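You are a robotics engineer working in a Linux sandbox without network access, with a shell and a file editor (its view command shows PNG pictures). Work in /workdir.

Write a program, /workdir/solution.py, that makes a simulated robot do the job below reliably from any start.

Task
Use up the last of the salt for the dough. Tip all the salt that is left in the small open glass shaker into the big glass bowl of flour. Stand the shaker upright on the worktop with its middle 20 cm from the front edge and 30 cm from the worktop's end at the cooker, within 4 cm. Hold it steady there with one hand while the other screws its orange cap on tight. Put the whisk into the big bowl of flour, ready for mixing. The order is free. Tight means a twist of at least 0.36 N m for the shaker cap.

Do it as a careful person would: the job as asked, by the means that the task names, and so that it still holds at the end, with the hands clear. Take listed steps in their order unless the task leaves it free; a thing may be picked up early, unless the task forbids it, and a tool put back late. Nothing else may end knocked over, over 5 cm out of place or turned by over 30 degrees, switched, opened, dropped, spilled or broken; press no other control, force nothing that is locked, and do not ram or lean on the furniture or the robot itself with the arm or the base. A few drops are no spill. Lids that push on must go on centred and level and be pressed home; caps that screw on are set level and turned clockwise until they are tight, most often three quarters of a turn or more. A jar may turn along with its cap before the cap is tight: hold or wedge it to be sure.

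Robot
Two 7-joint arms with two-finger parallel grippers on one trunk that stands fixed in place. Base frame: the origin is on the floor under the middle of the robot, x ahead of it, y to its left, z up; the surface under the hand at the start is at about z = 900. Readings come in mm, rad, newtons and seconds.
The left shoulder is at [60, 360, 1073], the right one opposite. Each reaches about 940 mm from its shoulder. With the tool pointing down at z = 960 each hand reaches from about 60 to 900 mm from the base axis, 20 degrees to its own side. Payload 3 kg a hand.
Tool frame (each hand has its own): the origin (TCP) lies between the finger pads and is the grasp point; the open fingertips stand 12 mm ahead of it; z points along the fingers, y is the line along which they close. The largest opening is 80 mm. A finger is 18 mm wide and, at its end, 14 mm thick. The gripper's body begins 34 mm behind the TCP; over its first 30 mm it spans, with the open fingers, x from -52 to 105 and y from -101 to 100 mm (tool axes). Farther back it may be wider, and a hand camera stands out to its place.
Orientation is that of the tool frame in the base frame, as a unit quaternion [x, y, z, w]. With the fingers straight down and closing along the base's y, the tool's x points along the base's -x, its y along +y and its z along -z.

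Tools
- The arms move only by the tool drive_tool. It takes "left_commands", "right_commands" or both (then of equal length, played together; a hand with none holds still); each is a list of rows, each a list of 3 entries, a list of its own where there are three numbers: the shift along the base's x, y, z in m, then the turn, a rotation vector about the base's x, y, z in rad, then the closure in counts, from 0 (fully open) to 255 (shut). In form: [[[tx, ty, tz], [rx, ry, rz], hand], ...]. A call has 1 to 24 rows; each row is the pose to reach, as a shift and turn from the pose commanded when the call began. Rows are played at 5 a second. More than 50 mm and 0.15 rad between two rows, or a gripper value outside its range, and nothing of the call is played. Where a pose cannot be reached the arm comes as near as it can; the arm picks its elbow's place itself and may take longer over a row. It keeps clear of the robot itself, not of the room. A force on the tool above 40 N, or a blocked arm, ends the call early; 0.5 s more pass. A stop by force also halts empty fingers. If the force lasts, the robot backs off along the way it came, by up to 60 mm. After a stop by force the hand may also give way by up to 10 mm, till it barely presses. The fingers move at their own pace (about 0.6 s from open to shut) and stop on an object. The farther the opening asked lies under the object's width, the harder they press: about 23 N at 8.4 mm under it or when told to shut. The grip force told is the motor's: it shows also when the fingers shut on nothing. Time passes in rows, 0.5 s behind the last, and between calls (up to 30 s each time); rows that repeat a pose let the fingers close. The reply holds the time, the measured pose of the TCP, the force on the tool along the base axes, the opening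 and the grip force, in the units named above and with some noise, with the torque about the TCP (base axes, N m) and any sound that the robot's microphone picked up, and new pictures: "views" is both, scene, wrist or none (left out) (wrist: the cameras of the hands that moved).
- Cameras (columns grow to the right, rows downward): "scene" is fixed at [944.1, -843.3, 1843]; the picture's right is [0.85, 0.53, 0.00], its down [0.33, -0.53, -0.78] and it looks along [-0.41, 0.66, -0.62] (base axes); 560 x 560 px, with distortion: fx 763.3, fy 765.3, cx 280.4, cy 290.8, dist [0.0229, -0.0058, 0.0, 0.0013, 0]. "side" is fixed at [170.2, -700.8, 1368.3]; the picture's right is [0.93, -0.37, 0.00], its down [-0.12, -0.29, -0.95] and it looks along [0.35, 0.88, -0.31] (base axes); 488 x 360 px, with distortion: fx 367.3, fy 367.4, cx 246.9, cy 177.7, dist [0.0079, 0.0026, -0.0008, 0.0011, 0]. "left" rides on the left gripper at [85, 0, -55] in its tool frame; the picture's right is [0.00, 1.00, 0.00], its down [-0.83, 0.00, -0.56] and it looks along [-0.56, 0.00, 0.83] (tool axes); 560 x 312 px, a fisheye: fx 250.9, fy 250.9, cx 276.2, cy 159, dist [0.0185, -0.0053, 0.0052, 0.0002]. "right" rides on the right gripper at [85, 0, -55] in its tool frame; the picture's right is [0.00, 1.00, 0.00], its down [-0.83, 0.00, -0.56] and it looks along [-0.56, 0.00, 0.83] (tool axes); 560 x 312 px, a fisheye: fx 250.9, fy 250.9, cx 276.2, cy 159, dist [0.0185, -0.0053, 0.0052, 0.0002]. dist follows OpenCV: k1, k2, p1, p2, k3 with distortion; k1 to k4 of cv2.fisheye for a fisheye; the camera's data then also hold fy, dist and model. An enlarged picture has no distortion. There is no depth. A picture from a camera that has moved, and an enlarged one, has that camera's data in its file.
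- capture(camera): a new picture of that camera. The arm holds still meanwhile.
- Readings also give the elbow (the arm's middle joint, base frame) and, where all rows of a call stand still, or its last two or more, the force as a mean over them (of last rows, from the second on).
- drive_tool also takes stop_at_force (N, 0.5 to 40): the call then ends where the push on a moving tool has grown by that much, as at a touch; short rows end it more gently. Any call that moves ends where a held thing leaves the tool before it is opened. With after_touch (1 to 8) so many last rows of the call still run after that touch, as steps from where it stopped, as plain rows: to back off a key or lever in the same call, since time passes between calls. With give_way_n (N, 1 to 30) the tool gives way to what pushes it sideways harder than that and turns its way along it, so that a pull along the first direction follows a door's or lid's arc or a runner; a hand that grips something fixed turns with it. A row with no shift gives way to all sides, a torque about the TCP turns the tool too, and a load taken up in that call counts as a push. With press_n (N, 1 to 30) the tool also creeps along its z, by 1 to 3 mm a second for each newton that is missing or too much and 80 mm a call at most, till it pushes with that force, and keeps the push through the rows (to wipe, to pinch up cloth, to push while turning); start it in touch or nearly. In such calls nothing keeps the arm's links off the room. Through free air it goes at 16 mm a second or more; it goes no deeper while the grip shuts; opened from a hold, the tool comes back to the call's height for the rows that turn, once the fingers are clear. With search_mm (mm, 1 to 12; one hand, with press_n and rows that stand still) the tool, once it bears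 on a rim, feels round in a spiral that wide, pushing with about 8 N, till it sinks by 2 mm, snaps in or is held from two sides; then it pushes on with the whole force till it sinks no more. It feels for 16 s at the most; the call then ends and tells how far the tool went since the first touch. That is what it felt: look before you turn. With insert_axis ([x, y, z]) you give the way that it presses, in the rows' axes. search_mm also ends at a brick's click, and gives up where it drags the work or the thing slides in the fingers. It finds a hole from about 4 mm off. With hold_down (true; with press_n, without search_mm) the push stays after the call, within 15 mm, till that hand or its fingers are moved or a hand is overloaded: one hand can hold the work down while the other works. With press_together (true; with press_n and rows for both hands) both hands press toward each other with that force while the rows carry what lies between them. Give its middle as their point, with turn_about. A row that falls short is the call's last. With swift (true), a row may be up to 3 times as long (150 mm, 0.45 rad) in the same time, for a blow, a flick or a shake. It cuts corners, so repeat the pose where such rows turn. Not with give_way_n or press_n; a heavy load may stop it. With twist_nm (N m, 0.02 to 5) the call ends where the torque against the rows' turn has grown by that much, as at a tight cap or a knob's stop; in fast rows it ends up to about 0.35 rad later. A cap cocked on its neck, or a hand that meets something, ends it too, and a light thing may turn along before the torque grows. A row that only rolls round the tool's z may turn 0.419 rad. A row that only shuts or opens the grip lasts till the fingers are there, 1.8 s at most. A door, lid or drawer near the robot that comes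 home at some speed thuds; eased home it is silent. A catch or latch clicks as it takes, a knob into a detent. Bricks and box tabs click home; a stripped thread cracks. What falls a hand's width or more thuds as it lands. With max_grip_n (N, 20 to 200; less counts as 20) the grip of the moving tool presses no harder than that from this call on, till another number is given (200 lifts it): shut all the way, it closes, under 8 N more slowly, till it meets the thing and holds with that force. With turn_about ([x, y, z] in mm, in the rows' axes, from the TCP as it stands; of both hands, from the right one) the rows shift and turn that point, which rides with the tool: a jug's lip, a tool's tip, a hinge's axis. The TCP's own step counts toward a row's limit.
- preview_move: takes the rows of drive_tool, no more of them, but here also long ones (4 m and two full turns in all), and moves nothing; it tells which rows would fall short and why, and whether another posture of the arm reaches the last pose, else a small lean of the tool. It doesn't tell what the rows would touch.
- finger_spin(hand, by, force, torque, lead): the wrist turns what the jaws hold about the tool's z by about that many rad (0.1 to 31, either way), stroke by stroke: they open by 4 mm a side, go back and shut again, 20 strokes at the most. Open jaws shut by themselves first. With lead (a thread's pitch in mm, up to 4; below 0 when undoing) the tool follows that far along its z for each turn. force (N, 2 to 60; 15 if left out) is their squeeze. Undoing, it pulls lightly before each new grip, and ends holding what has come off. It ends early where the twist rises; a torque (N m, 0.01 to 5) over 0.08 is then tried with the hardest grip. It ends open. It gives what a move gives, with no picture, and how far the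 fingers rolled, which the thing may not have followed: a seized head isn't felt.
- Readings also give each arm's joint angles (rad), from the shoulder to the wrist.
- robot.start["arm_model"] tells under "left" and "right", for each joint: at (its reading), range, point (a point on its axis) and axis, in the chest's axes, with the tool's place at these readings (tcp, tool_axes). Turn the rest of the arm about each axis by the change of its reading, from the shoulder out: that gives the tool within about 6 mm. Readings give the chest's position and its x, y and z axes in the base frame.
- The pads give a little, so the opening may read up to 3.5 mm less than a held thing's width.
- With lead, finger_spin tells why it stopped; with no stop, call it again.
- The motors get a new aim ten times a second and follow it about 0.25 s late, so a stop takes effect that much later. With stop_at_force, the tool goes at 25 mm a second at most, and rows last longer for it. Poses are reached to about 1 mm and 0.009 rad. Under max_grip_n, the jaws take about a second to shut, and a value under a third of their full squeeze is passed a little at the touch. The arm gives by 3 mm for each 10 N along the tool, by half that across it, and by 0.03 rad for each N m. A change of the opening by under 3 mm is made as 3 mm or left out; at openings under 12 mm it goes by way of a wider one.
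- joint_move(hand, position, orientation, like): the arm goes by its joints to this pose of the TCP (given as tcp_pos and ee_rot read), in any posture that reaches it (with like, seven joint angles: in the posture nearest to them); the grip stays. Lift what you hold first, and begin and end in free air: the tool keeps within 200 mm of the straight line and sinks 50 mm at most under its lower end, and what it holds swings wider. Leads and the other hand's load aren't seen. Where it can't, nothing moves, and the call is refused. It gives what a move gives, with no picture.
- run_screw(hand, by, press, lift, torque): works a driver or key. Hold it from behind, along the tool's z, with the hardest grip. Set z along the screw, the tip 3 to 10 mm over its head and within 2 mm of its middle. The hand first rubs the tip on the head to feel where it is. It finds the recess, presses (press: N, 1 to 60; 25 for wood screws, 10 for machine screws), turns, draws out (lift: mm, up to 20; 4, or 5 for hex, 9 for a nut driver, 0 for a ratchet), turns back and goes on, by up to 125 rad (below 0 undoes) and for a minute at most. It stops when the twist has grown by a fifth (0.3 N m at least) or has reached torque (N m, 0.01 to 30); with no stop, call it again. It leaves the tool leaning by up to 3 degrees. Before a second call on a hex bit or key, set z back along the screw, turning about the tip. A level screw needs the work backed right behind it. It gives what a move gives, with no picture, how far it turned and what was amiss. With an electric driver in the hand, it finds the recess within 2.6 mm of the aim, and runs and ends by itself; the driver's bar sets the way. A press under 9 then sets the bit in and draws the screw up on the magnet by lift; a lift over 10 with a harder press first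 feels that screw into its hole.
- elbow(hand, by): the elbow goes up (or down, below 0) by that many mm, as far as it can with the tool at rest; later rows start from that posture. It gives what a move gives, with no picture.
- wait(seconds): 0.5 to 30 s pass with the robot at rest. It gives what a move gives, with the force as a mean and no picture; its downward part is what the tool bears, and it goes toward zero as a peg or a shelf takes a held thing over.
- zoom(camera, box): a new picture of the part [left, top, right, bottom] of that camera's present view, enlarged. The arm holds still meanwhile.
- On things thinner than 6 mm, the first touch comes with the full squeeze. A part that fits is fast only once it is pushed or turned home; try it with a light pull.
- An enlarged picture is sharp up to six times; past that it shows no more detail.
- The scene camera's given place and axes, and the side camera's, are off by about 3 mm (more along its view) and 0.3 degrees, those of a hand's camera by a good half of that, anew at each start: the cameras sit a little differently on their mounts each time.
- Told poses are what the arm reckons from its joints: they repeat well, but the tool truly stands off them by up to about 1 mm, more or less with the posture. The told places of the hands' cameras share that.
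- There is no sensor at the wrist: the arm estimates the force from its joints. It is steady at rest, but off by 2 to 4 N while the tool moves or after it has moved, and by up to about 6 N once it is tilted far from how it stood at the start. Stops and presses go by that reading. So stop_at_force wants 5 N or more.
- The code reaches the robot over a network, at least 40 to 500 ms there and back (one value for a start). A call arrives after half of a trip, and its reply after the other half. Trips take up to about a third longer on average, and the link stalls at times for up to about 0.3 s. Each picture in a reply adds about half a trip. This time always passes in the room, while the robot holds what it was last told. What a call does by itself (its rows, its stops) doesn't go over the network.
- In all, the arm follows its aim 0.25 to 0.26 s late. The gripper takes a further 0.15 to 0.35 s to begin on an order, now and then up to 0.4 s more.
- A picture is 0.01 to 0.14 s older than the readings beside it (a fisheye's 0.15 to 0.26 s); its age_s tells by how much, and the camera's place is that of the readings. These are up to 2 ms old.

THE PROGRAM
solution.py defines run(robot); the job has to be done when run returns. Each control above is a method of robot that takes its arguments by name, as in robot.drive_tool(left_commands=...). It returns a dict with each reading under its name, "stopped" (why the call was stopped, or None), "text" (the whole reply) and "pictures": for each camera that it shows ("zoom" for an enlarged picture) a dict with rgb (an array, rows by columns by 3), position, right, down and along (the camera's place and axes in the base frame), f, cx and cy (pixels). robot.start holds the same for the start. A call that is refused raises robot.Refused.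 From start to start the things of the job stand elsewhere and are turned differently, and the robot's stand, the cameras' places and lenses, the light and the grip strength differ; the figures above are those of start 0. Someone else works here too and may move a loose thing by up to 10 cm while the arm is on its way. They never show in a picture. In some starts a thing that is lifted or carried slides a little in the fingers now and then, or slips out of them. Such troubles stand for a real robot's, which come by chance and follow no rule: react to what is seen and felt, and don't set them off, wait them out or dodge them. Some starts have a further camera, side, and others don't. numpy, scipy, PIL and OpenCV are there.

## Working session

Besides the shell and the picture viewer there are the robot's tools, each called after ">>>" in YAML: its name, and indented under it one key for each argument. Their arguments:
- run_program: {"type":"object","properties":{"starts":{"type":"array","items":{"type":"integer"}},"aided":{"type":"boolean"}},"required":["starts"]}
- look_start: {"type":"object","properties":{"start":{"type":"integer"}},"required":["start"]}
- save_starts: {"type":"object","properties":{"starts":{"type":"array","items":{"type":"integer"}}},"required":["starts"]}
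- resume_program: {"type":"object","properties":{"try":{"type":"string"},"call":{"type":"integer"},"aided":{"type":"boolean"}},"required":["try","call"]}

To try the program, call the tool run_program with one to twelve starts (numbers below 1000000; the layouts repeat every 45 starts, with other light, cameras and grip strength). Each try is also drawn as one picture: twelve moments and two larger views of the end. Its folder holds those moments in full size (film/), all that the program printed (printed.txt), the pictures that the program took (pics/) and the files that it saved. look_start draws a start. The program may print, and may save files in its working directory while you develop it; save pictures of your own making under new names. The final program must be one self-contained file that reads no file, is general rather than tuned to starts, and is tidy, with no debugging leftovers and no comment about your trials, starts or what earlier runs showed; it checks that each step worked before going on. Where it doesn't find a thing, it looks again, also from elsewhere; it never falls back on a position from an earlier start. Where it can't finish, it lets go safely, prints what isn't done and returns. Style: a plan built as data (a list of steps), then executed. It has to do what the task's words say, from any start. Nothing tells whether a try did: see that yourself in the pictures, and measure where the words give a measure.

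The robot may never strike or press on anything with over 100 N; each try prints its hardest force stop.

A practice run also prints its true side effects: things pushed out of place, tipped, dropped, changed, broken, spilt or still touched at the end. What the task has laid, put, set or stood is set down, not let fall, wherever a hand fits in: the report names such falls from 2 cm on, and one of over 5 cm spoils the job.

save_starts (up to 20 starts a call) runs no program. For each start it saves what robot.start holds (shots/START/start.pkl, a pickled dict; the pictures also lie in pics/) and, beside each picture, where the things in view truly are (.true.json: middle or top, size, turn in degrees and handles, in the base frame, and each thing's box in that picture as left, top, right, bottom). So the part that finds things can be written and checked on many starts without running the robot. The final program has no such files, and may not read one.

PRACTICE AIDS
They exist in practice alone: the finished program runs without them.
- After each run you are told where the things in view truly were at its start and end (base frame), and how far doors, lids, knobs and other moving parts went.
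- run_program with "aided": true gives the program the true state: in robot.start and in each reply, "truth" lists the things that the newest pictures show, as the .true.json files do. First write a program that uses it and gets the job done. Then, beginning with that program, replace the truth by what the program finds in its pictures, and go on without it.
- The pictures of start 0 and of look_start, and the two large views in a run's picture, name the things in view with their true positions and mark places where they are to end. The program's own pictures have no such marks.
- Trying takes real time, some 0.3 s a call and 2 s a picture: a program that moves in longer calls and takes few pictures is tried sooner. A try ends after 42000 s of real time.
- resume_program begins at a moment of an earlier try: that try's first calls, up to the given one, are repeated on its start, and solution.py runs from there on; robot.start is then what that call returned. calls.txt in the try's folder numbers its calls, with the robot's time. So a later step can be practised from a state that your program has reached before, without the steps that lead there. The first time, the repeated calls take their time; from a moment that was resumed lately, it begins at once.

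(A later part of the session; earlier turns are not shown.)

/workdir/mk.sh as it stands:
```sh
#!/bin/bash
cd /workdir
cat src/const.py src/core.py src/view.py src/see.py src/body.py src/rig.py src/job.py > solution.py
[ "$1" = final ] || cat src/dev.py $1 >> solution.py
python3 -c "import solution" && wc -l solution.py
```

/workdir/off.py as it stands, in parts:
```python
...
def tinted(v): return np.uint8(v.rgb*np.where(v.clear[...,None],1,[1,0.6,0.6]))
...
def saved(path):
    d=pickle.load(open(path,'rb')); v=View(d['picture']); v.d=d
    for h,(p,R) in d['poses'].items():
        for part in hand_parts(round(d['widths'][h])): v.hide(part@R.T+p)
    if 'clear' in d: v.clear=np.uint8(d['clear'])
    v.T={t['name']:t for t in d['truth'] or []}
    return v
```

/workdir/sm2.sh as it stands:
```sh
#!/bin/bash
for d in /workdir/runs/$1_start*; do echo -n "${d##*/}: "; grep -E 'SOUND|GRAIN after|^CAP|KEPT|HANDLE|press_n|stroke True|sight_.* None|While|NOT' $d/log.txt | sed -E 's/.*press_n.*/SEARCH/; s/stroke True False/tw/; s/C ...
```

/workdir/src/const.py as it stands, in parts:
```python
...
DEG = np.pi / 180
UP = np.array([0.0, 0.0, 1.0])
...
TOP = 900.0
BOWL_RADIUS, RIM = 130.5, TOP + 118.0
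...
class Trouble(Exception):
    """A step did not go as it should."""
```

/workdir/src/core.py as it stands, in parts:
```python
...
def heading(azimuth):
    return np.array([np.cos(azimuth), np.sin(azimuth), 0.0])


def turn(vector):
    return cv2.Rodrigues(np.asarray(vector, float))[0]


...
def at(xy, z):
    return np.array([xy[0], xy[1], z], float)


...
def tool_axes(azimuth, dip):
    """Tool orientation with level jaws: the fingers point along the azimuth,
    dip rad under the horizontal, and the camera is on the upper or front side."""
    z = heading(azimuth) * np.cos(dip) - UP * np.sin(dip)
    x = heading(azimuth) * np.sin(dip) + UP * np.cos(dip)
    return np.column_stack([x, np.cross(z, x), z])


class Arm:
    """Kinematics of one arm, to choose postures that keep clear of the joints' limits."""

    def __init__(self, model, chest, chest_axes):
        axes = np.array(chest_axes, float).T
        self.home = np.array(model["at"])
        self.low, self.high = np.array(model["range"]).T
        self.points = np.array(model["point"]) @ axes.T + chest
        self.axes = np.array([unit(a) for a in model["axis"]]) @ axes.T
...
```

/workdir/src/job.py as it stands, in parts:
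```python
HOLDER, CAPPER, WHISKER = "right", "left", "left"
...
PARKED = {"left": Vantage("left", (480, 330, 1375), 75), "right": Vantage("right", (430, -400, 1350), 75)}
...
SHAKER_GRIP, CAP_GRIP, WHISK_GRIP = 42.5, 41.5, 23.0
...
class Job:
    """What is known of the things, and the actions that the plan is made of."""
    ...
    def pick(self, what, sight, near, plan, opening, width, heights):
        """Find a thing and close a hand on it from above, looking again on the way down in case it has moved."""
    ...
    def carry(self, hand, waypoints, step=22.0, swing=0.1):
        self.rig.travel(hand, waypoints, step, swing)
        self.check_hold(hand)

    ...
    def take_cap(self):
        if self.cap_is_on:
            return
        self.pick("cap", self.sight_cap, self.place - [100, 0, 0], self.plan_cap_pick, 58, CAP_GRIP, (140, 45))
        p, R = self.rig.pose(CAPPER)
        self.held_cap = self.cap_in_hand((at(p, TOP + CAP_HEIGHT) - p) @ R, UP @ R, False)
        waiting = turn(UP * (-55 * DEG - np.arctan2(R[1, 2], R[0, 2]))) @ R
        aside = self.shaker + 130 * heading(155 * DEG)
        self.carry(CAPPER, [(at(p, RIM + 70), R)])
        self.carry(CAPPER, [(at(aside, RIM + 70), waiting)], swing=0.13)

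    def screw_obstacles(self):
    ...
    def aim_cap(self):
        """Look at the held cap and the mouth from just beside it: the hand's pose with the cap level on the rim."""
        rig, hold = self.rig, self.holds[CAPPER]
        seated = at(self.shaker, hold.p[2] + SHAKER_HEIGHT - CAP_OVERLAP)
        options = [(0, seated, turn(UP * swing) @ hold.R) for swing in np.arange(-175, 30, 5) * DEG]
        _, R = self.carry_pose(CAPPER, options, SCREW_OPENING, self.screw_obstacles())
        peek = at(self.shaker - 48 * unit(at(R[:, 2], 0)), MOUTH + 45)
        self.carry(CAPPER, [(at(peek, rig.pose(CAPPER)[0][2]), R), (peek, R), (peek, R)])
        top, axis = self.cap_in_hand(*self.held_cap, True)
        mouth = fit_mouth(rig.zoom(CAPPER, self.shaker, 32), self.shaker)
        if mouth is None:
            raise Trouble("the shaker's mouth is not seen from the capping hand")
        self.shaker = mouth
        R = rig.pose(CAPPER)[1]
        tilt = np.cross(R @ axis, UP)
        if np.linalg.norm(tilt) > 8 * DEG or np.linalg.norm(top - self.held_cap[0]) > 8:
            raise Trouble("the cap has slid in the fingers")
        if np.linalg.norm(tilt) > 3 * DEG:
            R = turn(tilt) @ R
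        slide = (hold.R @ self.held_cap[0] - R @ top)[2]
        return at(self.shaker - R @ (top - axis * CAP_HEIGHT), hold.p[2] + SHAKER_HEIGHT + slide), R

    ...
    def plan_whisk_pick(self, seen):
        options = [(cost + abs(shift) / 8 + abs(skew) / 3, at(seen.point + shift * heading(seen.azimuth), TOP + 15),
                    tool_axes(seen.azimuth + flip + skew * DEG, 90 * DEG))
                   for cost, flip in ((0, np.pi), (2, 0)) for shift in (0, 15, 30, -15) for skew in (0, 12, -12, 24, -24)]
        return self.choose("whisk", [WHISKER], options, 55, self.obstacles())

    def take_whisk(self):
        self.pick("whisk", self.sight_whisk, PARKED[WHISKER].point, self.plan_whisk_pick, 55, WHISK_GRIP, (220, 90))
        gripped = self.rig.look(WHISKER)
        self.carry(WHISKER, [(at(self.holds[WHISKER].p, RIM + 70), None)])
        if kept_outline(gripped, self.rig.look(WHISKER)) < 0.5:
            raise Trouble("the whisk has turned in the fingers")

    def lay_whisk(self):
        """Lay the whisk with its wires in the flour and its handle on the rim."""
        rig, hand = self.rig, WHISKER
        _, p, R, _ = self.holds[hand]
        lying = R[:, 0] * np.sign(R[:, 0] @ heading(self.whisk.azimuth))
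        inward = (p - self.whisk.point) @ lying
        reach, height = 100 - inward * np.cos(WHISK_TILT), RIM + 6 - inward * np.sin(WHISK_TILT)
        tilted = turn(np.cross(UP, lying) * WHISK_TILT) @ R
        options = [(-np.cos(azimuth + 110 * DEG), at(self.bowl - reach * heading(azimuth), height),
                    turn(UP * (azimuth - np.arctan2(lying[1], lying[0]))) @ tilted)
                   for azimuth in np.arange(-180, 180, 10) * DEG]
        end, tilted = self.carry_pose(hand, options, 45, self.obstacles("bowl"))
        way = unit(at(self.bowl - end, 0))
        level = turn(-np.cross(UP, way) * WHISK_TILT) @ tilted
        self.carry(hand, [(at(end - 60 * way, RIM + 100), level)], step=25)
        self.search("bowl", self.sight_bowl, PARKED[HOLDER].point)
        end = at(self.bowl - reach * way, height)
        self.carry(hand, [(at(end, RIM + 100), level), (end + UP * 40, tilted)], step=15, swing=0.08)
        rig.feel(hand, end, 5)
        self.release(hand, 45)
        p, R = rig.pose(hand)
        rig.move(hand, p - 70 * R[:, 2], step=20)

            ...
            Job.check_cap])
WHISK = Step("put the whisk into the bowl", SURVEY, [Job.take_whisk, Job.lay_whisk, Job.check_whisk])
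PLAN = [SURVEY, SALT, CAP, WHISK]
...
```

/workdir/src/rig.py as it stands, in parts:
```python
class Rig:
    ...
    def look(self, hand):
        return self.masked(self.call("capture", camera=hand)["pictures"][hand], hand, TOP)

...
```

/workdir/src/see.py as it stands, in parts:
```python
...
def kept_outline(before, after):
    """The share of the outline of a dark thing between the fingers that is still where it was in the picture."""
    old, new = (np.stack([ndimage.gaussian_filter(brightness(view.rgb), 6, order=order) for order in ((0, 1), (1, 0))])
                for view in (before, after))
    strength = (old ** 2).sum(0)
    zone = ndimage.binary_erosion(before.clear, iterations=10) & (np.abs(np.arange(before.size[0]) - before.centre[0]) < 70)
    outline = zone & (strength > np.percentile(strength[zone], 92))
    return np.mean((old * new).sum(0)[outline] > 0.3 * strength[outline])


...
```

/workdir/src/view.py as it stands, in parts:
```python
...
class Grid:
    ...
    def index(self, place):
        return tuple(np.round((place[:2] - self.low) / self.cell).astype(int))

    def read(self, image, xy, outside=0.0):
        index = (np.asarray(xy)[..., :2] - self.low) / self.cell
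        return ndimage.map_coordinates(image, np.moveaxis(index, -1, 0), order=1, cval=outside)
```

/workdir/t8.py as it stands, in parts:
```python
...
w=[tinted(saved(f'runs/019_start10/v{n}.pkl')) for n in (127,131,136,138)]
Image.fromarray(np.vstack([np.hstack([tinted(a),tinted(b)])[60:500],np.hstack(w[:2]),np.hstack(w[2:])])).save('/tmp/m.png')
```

```bash
cd /workdir && python3 - <<'E'
s=open('src/job.py').read()
s=s.replace("""        options = [(0, seated, turn(UP * swing) @ hold.R) for swing in np.arange(-175, 30, 5) * DEG]
""","""        options = [(abs(azimuth + 55) / 10, seated, swung_to(hold.R, azimuth * DEG)) for azimuth in range(-100, -20, 5)]
""")
s=s.replace("""        waiting = turn(UP * (-55 * DEG - np.arctan2(R[1, 2], R[0, 2]))) @ R
        aside = self.shaker + 130 * heading(155 * DEG)
        self.carry(CAPPER, [(at(p, RIM + 70), R)])
        self.carry(CAPPER, [(at(aside, RIM + 70), waiting)], swing=0.13)
""","""        aside = self.shaker + 130 * heading(155 * DEG)
        self.carry(CAPPER, [(at(p, RIM + 70), R)])
        self.carry(CAPPER, [(at(aside, RIM + 70), swung_to(R, -55 * DEG))], swing=0.13)
""")
s=s.replace("""        options = [(cost + abs(shift) / 8 + abs(skew) / 3, at(seen.point + shift * heading(seen.azimuth), TOP + 15),
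                    tool_axes(seen.azimuth + flip + skew * DEG, 90 * DEG))
                   for cost, flip in ((0, np.pi), (2, 0)) for shift in (0, 15, 30, -15) for skew in (0, 12, -12, 24, -24)]
""","""        options = [(cost + abs(shift) / 8 + abs(skew) / 3, at(seen.point + shift * heading(seen.azimuth), TOP + 15),
                    tool_axes(seen.azimuth + flip + skew * DEG, 90 * DEG))
                   for cost, flip in ((0, np.pi), (2, 0))
                   for shift in (0, 15, 30, -15) for skew in (0, 12, -12, 24, -24)]
""")
open('src/job.py','w').write(s)
s=open('src/core.py').read()
s=s.replace('''class Arm:''','''def swung_to(R, azimuth):
    """A slanted tool orientation turned about the vertical until the fingers point along the azimuth."""
    return turn(UP * (azimuth - np.arctan2(R[1, 2], R[0, 2]))) @ R


class Arm:''')
open('src/core.py','w').write(s)
s=open('src/see.py').read()
s=s.replace("""    zone = ndimage.binary_erosion(before.clear, iterations=10) & (np.abs(np.arange(before.size[0]) - before.centre[0]) < 70)
""","""    central = np.abs(np.arange(before.size[0]) - before.centre[0]) < 70
    zone = ndimage.binary_erosion(before.clear, iterations=10) & central
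""")
open('src/see.py','w').write(s)
E
cat > /tmp/a.py <<'E'
exec(open('/workdir/off.py').read())
ims=[]
for s in (48,59):
    L=open(f'/workdir/runs/028_start{s}/log.txt').read(); L=L[:L.index('KEPT')]
    for n in re.findall(r'\[(\d+)\] tNone capture',L)[-2:]:
        v=saved(f'/workdir/runs/028_start{s}/v{int(n):03d}.pkl'); ims.append(tinted(v)[:,130:430])
Image.fromarray(np.hstack(ims)).save('/tmp/m.png')
E
python3 /tmp/a.py; ./mk.sh
```

```text
1443 solution.py
```

View /tmp/m.png

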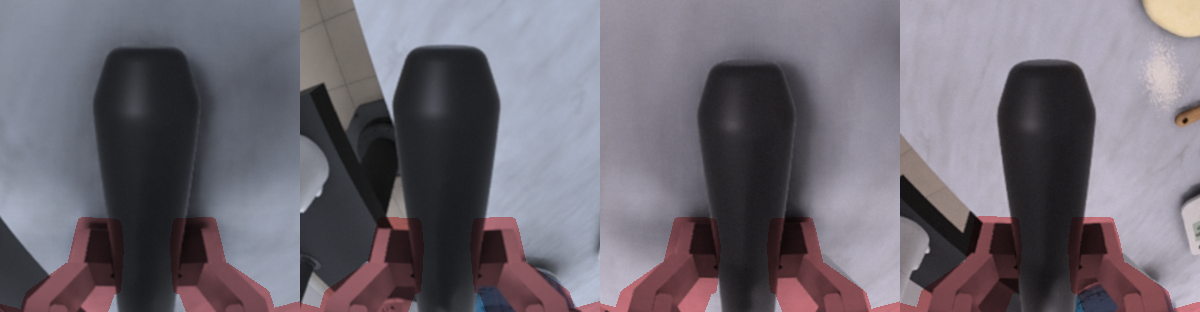

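```bash
cd /workdir && python3 - <<'E'
s=open('src/job.py').read()
a=s.index('    def take_whisk'); b=s.index('    def lay_whisk')
s=s[:a]+'''    def take_whisk(self):
        self.pick("whisk", self.sight_whisk, PARKED[WHISKER].point, self.plan_whisk_pick, 55, WHISK_GRIP, (220, 90))

    def lift_whisk(self):
        """Lift the whisk and see that it has not turned; a second look, lower down, has the worktop behind it."""
        p, gripped = self.holds[WHISKER].p, self.rig.look(WHISKER)
        for height in (RIM + 70, TOP + 105):
            self.carry(WHISKER, [(at(p, height), None)])
            if kept_outline(gripped, self.rig.look(WHISKER)) > 0.5:
                return self.carry(WHISKER, [(at(p, RIM + 70), None)])
        raise Trouble("the whisk has turned in the fingers")

'''+s[b:]
s=s.replace("[Job.take_whisk, Job.lay_whisk, Job.check_whisk])","[Job.take_whisk, Job.lift_whisk, Job.lay_whisk, Job.check_whisk])")
open('src/job.py','w').write(s)
E
./mk.sh
```

```text
1448 solution.py
```

>>> run_program:
  starts: [90,61,62,63,64,65,66,67,68,69,70,71]
  aided: true

```text
start 90: the program ran to its end; ended at 322 s after 156 calls; force stops 0; side effects: none; picture: runs/029_start90/film.png
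truly, at the start (base frame, mm): salt shaker middle [738.0, -44.0, 949.0], turned -180.0 degrees; glass mixing bowl middle [454.0, 34.0, 959.0], turned 171.0 degrees; worktop front top [475.0, 300.0, 900.0], turned -90.0 degrees; whisk middle [445.0, 413.0, 922.0], turned 154.0 degrees; kitchen scale tare button middle [652.0, 146.0, 919.0], slid to -0.0 (shut 0.0, open 2.0)
truly, at the end (base frame, mm): salt shaker middle [558.0, -165.0, 949.0], turned 175.0 degrees; glass mixing bowl middle [454.0, 34.0, 959.0], turned 171.0 degrees; worktop front top [475.0, 300.0, 900.0], turned -90.0 degrees; whisk middle [462.0, 55.0, 990.0], turned -109.0 degrees; shaker cap middle [558.0, -165.0, 991.0], turned 170.0 degrees
truly, parts that move: kitchen scale tare button slides from 0 (shut) to 2 (open) mm: -0 at the start, -0 to -0 on the way, -0 at the end; cooker front left knob turns from 180 (shut) to 0 (open) degrees: 180 at the start, 180 to 180 on the way, 180 at the end; top baking unit drawer slides from 0 (shut) to 475 (open) mm: 0 at the start, 0 to 0 on the way, 0 at the end

start 61: the program ran to its end; ended at 291 s after 157 calls; force stops 0; side effects: none; picture: runs/029_start61/film.png
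truly, at the start (base frame, mm): salt shaker middle [851.0, -74.0, 949.0], turned -133.0 degrees; glass mixing bowl middle [505.0, 98.0, 959.0], turned 89.0 degrees; worktop front top [525.0, 300.0, 900.0], turned -90.0 degrees; whisk middle [544.0, 439.0, 922.0], turned 27.0 degrees; shaker cap middle [480.0, -150.0, 911.0], turned -90.0 degrees
truly, at the end (base frame, mm): salt shaker middle [596.0, -152.0, 949.0], turned -137.0 degrees; glass mixing bowl middle [505.0, 98.0, 959.0], turned 89.0 degrees; worktop front top [525.0, 300.0, 900.0], turned -90.0 degrees; whisk middle [510.0, 120.0, 991.0], turned -109.0 degrees
truly, parts that move: kitchen scale tare button slides from 0 (shut) to 2 (open) mm: -0 at the start, -0 to -0 on the way, -0 at the end; top baking unit drawer slides from 0 (shut) to 475 (open) mm: 0 at the start, 0 to 0 on the way, 0 at the end; second baking unit drawer slides from 0 (shut) to 475 (open) mm: 0 at the start, 0 to 0 on the way, 0 at the end; cooker front left knob turns from 180 (shut) to 0 (open) degrees: 180 at the start, 180 to 180 on the way, 180 at the end; right baking cupboard door turns from 0 (shut) to 108 (open) degrees: 0 at the start, 0 to 0 on the way, 0 at the end

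start 62: the program ran to its end; ended at 319 s after 158 calls; force stops 0; side effects: none; picture: runs/029_start62/film.png
truly, at the start (base frame, mm): salt shaker middle [762.0, 42.0, 949.0], turned -75.0 degrees; glass mixing bowl middle [540.0, 120.0, 959.0], turned -90.0 degrees; worktop front top [475.0, 350.0, 900.0], turned -90.0 degrees; whisk middle [490.0, 404.0, 922.0], turned -95.0 degrees; shaker cap middle [430.0, -100.0, 911.0], turned -90.0 degrees
truly, at the end (base frame, mm): salt shaker middle [556.0, -112.0, 949.0], turned -95.0 degrees; glass mixing bowl middle [540.0, 120.0, 959.0], turned -90.0 degrees; worktop front top [475.0, 350.0, 900.0], turned -90.0 degrees; whisk middle [549.0, 140.0, 992.0], turned -111.0 degrees
truly, parts that move: kitchen scale tare button slides from 0 (shut) to 2 (open) mm: -0 at the start, -0 to -0 on the way, -0 at the end; top baking unit drawer slides from 0 (shut) to 475 (open) mm: 0 at the start, 0 to 0 on the way, 0 at the end; second baking unit drawer slides from 0 (shut) to 475 (open) mm: 0 at the start, 0 to 0 on the way, 0 at the end; cooker front left knob turns from 180 (shut) to 0 (open) degrees: 180 at the start, 180 to 180 on the way, 180 at the end; right baking cupboard door turns from 0 (shut) to 108 (open) degrees: 0 at the start, 0 to 0 on the way, 0 at the end

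start 63: the program ran to its end; ended at 291 s after 157 calls; force stops 0; side effects: none; picture: runs/029_start63/film.png
truly, at the start (base frame, mm): salt shaker middle [826.0, -29.0, 949.0], turned -56.0 degrees; glass mixing bowl middle [590.0, 70.0, 959.0], turned -90.0 degrees; worktop front top [525.0, 300.0, 900.0], turned -90.0 degrees; whisk middle [515.0, 459.0, 922.0], turned 35.0 degrees; shaker cap middle [480.0, -150.0, 911.0], turned -90.0 degrees
truly, at the end (base frame, mm): salt shaker middle [598.0, -164.0, 949.0], turned -11.0 degrees; glass mixing bowl middle [590.0, 70.0, 959.0], turned -90.0 degrees; worktop front top [525.0, 300.0, 900.0], turned -90.0 degrees; whisk middle [592.0, 93.0, 991.0], turned -111.0 degrees
truly, parts that move: kitchen scale tare button slides from 0 (shut) to 2 (open) mm: -0 at the start, -0 to -0 on the way, -0 at the end; top baking unit drawer slides from 0 (shut) to 475 (open) mm: 0 at the start, 0 to 0 on the way, 0 at the end; second baking unit drawer slides from 0 (shut) to 475 (open) mm: 0 at the start, 0 to 0 on the way, 0 at the end; cooker front left knob turns from 180 (shut) to 0 (open) degrees: 180 at the start, 180 to 180 on the way, 180 at the end; right baking cupboard door turns from 0 (shut) to 108 (open) degrees: 0 at the start, 0 to 0 on the way, 0 at the end

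start 64: the program ran to its end; ended at 323 s after 161 calls; force stops 0; side effects: none; picture: runs/029_start64/film.png
truly, at the start (base frame, mm): salt shaker middle [790.0, -110.0, 949.0], turned -39.0 degrees; glass mixing bowl middle [495.0, 100.0, 959.0], turned -11.0 degrees; worktop front top [525.0, 350.0, 900.0], turned -90.0 degrees; whisk middle [535.0, 530.0, 922.0], turned 43.0 degrees
truly, at the end (base frame, mm): salt shaker middle [608.0, -109.0, 949.0], turned -39.0 degrees; glass mixing bowl middle [495.0, 100.0, 959.0], turned -11.0 degrees; worktop front top [525.0, 350.0, 900.0], turned -90.0 degrees; whisk middle [501.0, 121.0, 991.0], turned -110.0 degrees
truly, parts that move: kitchen scale tare button slides from 0 (shut) to 2 (open) mm: -0 at the start, -0 to -0 on the way, -0 at the end; top baking unit drawer slides from 0 (shut) to 475 (open) mm: 0 at the start, 0 to 0 on the way, 0 at the end; second baking unit drawer slides from 0 (shut) to 475 (open) mm: 0 at the start, 0 to 0 on the way, 0 at the end; cooker front left knob turns from 180 (shut) to 0 (open) degrees: 180 at the start, 180 to 180 on the way, 180 at the end; right baking cupboard door turns from 0 (shut) to 108 (open) degrees: 0 at the start, 0 to 0 on the way, 0 at the end

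start 65: the program ran to its end; ended at 322 s after 159 calls; force stops 0; side effects: none; picture: runs/029_start65/film.png
truly, at the start (base frame, mm): salt shaker middle [829.0, 43.0, 949.0], turned 121.0 degrees; glass mixing bowl middle [590.0, 120.0, 959.0], turned -90.0 degrees; worktop front top [525.0, 350.0, 900.0], turned -90.0 degrees; whisk middle [501.0, 462.0, 922.0], turned 37.0 degrees; shaker cap middle [480.0, -100.0, 911.0], turned -90.0 degrees
truly, at the end (base frame, mm): salt shaker middle [599.0, -114.0, 949.0], turned 102.0 degrees; glass mixing bowl middle [590.0, 120.0, 959.0], turned -90.0 degrees; worktop front top [525.0, 350.0, 900.0], turned -90.0 degrees; whisk middle [593.0, 143.0, 992.0], turned -110.0 degrees
truly, parts that move: kitchen scale tare button slides from 0 (shut) to 2 (open) mm: -0 at the start, -0 to -0 on the way, -0 at the end; top baking unit drawer slides from 0 (shut) to 475 (open) mm: 0 at the start, 0 to 0 on the way, 0 at the end; second baking unit drawer slides from 0 (shut) to 475 (open) mm: 0 at the start, 0 to 0 on the way, 0 at the end; cooker front left knob turns from 180 (shut) to 0 (open) degrees: 180 at the start, 180 to 180 on the way, 180 at the end; right baking cupboard door turns from 0 (shut) to 108 (open) degrees: 0 at the start, 0 to 0 on the way, 0 at the end

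start 66: the program ran to its end; ended at 351 s after 170 calls; force stops 0; side effects: none; picture: runs/029_start66/film.png
truly, at the start (base frame, mm): salt shaker middle [787.0, -93.0, 949.0], turned 146.0 degrees; glass mixing bowl middle [507.0, 47.0, 959.0], turned 91.0 degrees; worktop front top [525.0, 300.0, 900.0], turned -90.0 degrees; whisk middle [482.0, 403.0, 922.0], turned 110.0 degrees
truly, at the end (base frame, mm): salt shaker middle [612.0, -155.0, 949.0], turned 142.0 degrees; glass mixing bowl middle [507.0, 47.0, 959.0], turned 91.0 degrees; worktop front top [525.0, 300.0, 900.0], turned -90.0 degrees; whisk middle [500.0, 68.0, 991.0], turned -71.0 degrees
truly, parts that move: kitchen scale tare button slides from 0 (shut) to 2 (open) mm: -0 at the start, -0 to -0 on the way, -0 at the end; top baking unit drawer slides from 0 (shut) to 475 (open) mm: 0 at the start, 0 to 0 on the way, 0 at the end; second baking unit drawer slides from 0 (shut) to 475 (open) mm: 0 at the start, 0 to 0 on the way, 0 at the end; cooker front left knob turns from 180 (shut) to 0 (open) degrees: 180 at the start, 180 to 180 on the way, 180 at the end; right baking cupboard door turns from 0 (shut) to 108 (open) degrees: 0 at the start, 0 to 0 on the way, 0 at the end
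While trying to tip the salt into the bowl: the right hand was stopped: stopped in row 6 (right hand): the held thing left the tool; the commanded pose is now the measured one.

start 67: the program ran to its end; ended at 315 s after 159 calls; force stops 0; side effects: none; picture: runs/029_start67/film.png
truly, at the start (base frame, mm): salt shaker middle [707.0, -73.0, 949.0], turned -68.0 degrees; glass mixing bowl middle [590.0, 120.0, 959.0], turned -90.0 degrees; worktop front top [525.0, 350.0, 900.0], turned -90.0 degrees; whisk middle [537.0, 425.0, 922.0], turned -14.0 degrees; shaker cap middle [480.0, -100.0, 911.0], turned -90.0 degrees
truly, at the end (base frame, mm): salt shaker middle [600.0, -115.0, 949.0], turned -99.0 degrees; glass mixing bowl middle [590.0, 120.0, 959.0], turned -90.0 degrees; worktop front top [525.0, 350.0, 900.0], turned -90.0 degrees; whisk middle [594.0, 142.0, 991.0], turned -110.0 degrees
truly, parts that move: kitchen scale tare button slides from 0 (shut) to 2 (open) mm: -0 at the start, -0 to -0 on the way, -0 at the end; top baking unit drawer slides from 0 (shut) to 475 (open) mm: 0 at the start, 0 to 0 on the way, 0 at the end; second baking unit drawer slides from 0 (shut) to 475 (open) mm: 0 at the start, 0 to 0 on the way, 0 at the end; cooker front left knob turns from 180 (shut) to 0 (open) degrees: 180 at the start, 180 to 180 on the way, 180 at the end; right baking cupboard door turns from 0 (shut) to 108 (open) degrees: 0 at the start, 0 to 0 on the way, 0 at the end

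start 68: the program ran to its end; ended at 277 s after 157 calls; force stops 0; side effects: none; picture: runs/029_start68/film.png
truly, at the start (base frame, mm): salt shaker middle [617.0, -65.0, 949.0], turned -163.0 degrees; glass mixing bowl middle [455.0, 120.0, 959.0], turned 175.0 degrees; worktop front top [475.0, 300.0, 900.0], turned -90.0 degrees; whisk middle [463.0, 400.0, 922.0], turned 134.0 degrees
truly, at the end (base frame, mm): salt shaker middle [552.0, -148.0, 949.0], turned -161.0 degrees; glass mixing bowl middle [455.0, 120.0, 959.0], turned 175.0 degrees; worktop front top [475.0, 300.0, 900.0], turned -90.0 degrees; whisk middle [429.0, 133.0, 993.0], turned -37.0 degrees
truly, parts that move: kitchen scale tare button slides from 0 (shut) to 2 (open) mm: -0 at the start, -0 to -0 on the way, -0 at the end; top baking unit drawer slides from 0 (shut) to 475 (open) mm: 0 at the start, 0 to 0 on the way, 0 at the end; second baking unit drawer slides from 0 (shut) to 475 (open) mm: 0 at the start, 0 to 0 on the way, 0 at the end; cooker front left knob turns from 180 (shut) to 0 (open) degrees: 180 at the start, 180 to 180 on the way, 180 at the end; right baking cupboard door turns from 0 (shut) to 108 (open) degrees: 0 at the start, 0 to 0 on the way, 0 at the end

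start 69: the program ran to its end; ended at 297 s after 169 calls; force stops 0; side effects: none; picture: runs/029_start69/film.png
truly, at the start (base frame, mm): salt shaker middle [655.0, -150.0, 949.0], turned 161.0 degrees; glass mixing bowl middle [540.0, 70.0, 959.0], turned -90.0 degrees; worktop front top [475.0, 300.0, 900.0], turned -90.0 degrees; whisk middle [486.0, 290.0, 922.0], turned 0.0 degrees; shaker cap middle [430.0, -150.0, 911.0], turned -90.0 degrees
truly, at the end (base frame, mm): salt shaker middle [553.0, -162.0, 949.0], turned 141.0 degrees; glass mixing bowl middle [540.0, 70.0, 959.0], turned -90.0 degrees; worktop front top [475.0, 300.0, 900.0], turned -90.0 degrees; whisk middle [549.0, 90.0, 991.0], turned -109.0 degrees; shaker cap middle [553.0, -162.0, 991.0], turned -158.0 degrees
truly, parts that move: kitchen scale tare button slides from 0 (shut) to 2 (open) mm: -0 at the start, -0 to -0 on the way, -0 at the end; top baking unit drawer slides from 0 (shut) to 475 (open) mm: 0 at the start, 0 to 0 on the way, 0 at the end; cooker front left knob turns from 180 (shut) to 0 (open) degrees: 180 at the start, 180 to 180 on the way, 180 at the end; right baking cupboard door turns from 0 (shut) to 108 (open) degrees: 0 at the start, 0 to 0 on the way, 0 at the end
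While trying to tip the salt into the bowl: the right hand was stopped: stopped in row 8 (right hand): the held thing left the tool; the commanded pose is now the measured one.

start 70: the program ran to its end; ended at 378 s after 175 calls; force stops 0; side effects: none; picture: runs/029_start70/film.png
truly, at the start (base frame, mm): salt shaker middle [783.0, -120.0, 949.0], turned -104.0 degrees; glass mixing bowl middle [542.0, 183.0, 959.0], turned 94.0 degrees; worktop front top [575.0, 350.0, 900.0], turned -90.0 degrees; whisk middle [528.0, 544.0, 922.0], turned -99.0 degrees
truly, at the end (base frame, mm): salt shaker middle [648.0, -103.0, 949.0], turned -98.0 degrees; glass mixing bowl middle [542.0, 183.0, 959.0], turned 94.0 degrees; worktop front top [575.0, 350.0, 900.0], turned -90.0 degrees; whisk middle [551.0, 204.0, 992.0], turned -110.0 degrees
truly, parts that move: kitchen scale tare button slides from 0 (shut) to 2 (open) mm: -0 at the start, -0 to -0 on the way, -0 at the end; top baking unit drawer slides from 0 (shut) to 475 (open) mm: 0 at the start, 0 to 0 on the way, 0 at the end; second baking unit drawer slides from 0 (shut) to 475 (open) mm: 0 at the start, 0 to 0 on the way, 0 at the end; cooker front left knob turns from 180 (shut) to 0 (open) degrees: 180 at the start, 180 to 180 on the way, 180 at the end; right baking cupboard door turns from 0 (shut) to 108 (open) degrees: 0 at the start, 0 to 0 on the way, 0 at the end
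While trying to tip the salt into the bowl: the right hand was stopped: stopped in row 4 (right hand): the held thing left the tool; the commanded pose is now the measured one.

start 71: the program ran to its end; ended at 285 s after 157 calls; force stops 0; side effects: none; picture: runs/029_start71/film.png
truly, at the start (base frame, mm): salt shaker middle [656.0, -116.0, 949.0], turned 135.0 degrees; glass mixing bowl middle [540.0, 70.0, 959.0], turned -90.0 degrees; worktop front top [475.0, 300.0, 900.0], turned -90.0 degrees; whisk middle [530.0, 492.0, 922.0], turned 65.0 degrees
truly, at the end (base frame, mm): salt shaker middle [547.0, -167.0, 949.0], turned 114.0 degrees; glass mixing bowl middle [540.0, 70.0, 959.0], turned -90.0 degrees; worktop front top [475.0, 300.0, 900.0], turned -90.0 degrees; whisk middle [544.0, 93.0, 991.0], turned -111.0 degrees; shaker cap middle [547.0, -167.0, 991.0], turned -170.0 degrees
truly, parts that move: kitchen scale tare button slides from 0 (shut) to 2 (open) mm: -0 at the start, -0 to -0 on the way, -0 at the end; top baking unit drawer slides from 0 (shut) to 475 (open) mm: 0 at the start, 0 to 0 on the way, 0 at the end; second baking unit drawer slides from 0 (shut) to 475 (open) mm: 0 at the start, 0 to 0 on the way, 0 at the end; cooker front left knob turns from 180 (shut) to 0 (open) degrees: 180 at the start, 180 to 180 on the way, 180 at the end; right baking cupboard door turns from 0 (shut) to 108 (open) degrees: 0 at the start, 0 to 0 on the way, 0 at the end
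```

```bash
cd /workdir; cp solution.py keep_029.py; ./sm2.sh 029 | sed 's/the right hand was stopped.*left the tool/SLIPOUT/' | cut -c1-200; grep -B5 -A22 'left the tool' runs/029_start69/log.txt | grep -v '^While' | cut -c1-150 | head -40; grep -h SOUND runs/02[89]*/log.txt | head
```

```text
029_start61: gr 0.84;dz 0.3 tilt 1.4;tw 0.82;KEPT 1.0;HANDLE 0.95;
029_start62: gr 0.71;dz 0.7 tilt 1.8;tw 0.63;KEPT 1.0;HANDLE 0.86;
029_start63: gr 1.06;dz 0.3 tilt 1.3;tw 0.66;KEPT 1.0;HANDLE 0.77;
029_start64: gr 0.61;dz -0.0 tilt 0.8;tw 0.48;tw 0.75;KEPT 1.0;HANDLE 0.87;
029_start65: gr 0.90;dz 0.1 tilt 1.5;tw 0.58;KEPT 1.0;HANDLE 0.89;
029_start66: !! SLIPOUT;gr 0.80;dz 0.4 tilt 2.0;tw 0.64;KEPT 1.0;HANDLE 0.92;
029_start67: gr 0.91;cap None;dz 0.1 tilt 1.5;tw 0.88;KEPT 1.0;HANDLE 0.89;
029_start68: gr 1.03;dz 0.3 tilt 1.4;tw 0.74;KEPT 1.0;HANDLE 0.88;
029_start69: !! SLIPOUT;gr 0.94;dz -0.3 tilt 0.9;tw 0.89;KEPT 1.0;HANDLE 0.89;
029_start70: !! SLIPOUT;gr 1.08;dz 0.2 tilt 1.5;tw 0.94;KEPT 1.0;HANDLE 0.97;
029_start71: gr 0.89;dz 0.3 tilt 1.5;tw 0.79;KEPT 1.0;HANDLE 0.93;
029_start90: gr 1.00;dz -0.1 tilt 1.2;tw 0.65;KEPT 0.98;HANDLE 0.97;
  [33] t45.6 drive_tool right n4 [565.1, -237.9, 988.3] F[-2.1, 0.3, -0.7] w80.0 
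  [34] t50.5 drive_tool right n22 [552.7, -163.6, 962.5] F[-1.4, 1.5, -2.0] w80.0 stop_at_force=9
  [35] t52.8 drive_tool right n3 [552.6, -163.6, 962.5] F[-1.7, 2.0, -1.9] w42.0 
  [36] tNone zoom right
RING [-2.1  0.3  3.6] 1.5
  [37] t54.8 drive_tool right n10 [552.2, -163.4, 1103.7] F[-1.7, 1.5, -2.6] w32.2  STOP stopped in row 8 (right hand): the held thing left the tool; 
  [38] t55.9 drive_tool left n3 [479.8, 330.3, 1375.1] F[-2.1, -0.9, -0.2] w80.0 
  [39] t57.7 drive_tool right n3 [552.5, -163.5, 1103.5] F[-3.6, 1.8, -2.9] w80.0 
  [40] t60.0 drive_tool right n9 [585.0, -358.9, 1210.2] F[-1.7, 2.2, -0.9] w80.0 
  [41] t62.4 joint_move right n0 [430.0, -400.4, 1350.4] F[-0.6, 0.0, -1.6] w80.0 
== bring_shaker
== lift_shaker
    -> choose shaker right [ 552.  -163.5  963. ] [100.   8.] [-0.2  0.2 -0.2  1.8  1.2  2.1  1. ] room 86
  [42] t64.8 joint_move right n0 [586.3, -358.5, 1209.8] F[-2.7, 1.5, -2.1] w80.0 
  [43] t66.0 drive_tool right n3 [586.1, -358.3, 1210.0] F[-2.8, 1.3, -2.1] w80.0 
  [44] t67.9 drive_tool right n7 [564.7, -237.0, 1062.5] F[-1.8, 1.1, -1.4] w80.0 
  [45] tNone zoom right
        TRUE salt shaker ([553.0, -162.0, 949.0], 0, 143.0)
    -> sight_shaker Sighting(point=array([ 553.2, -163.5,  998. ]), azimuth=0.0)
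  [46] t69.4 drive_tool right n4 [567.0, -237.8, 988.6] F[-1.7, 0.5, -1.6] w80.0 
  [47] t74.4 drive_tool right n22 [553.2, -163.9, 962.8] F[-2.8, 0.6, -1.4] w80.0 stop_at_force=9
  [48] t76.3 drive_tool right n3 [553.1, -163.9, 962.9] F[-1.4, 0.4, -2.1] w42.0 
  [49] tNone zoom right
RING [-2.6  0.2  3.1] 1.5
  [50] t79.0 drive_tool right n10 [552.7, -163.6, 1140.2] F[-2.4, 2.0, -3.4] w42.0 
  [51] tNone zoom right
        TRUE salt shaker ([552.0, -162.0, 1127.0], 0, 143.0)
RING [ 0.5 -0.1  0.3] -0.5
```

```bash
cd /workdir && cat mk.sh && ./mk.sh final && wc -l solution.py && awk 'length>120' solution.py | head; grep -n "LOG\|open(\|truth\|print(" solution.py
```

```text
#!/bin/bash
cd /workdir
cat src/const.py src/core.py src/view.py src/see.py src/body.py src/rig.py src/job.py > solution.py
[ "$1" = final ] || cat src/dev.py $1 >> solution.py
python3 -c "import solution" && wc -l solution.py
1371 solution.py
1371 solution.py
1335:                print(f"While letting go: {trouble}.")
1360:            print(f"While trying to {step.goal}: {trouble}.")
1371:        print(f"{'Done' if step in done else 'NOT done'}: {step.goal}.")
```

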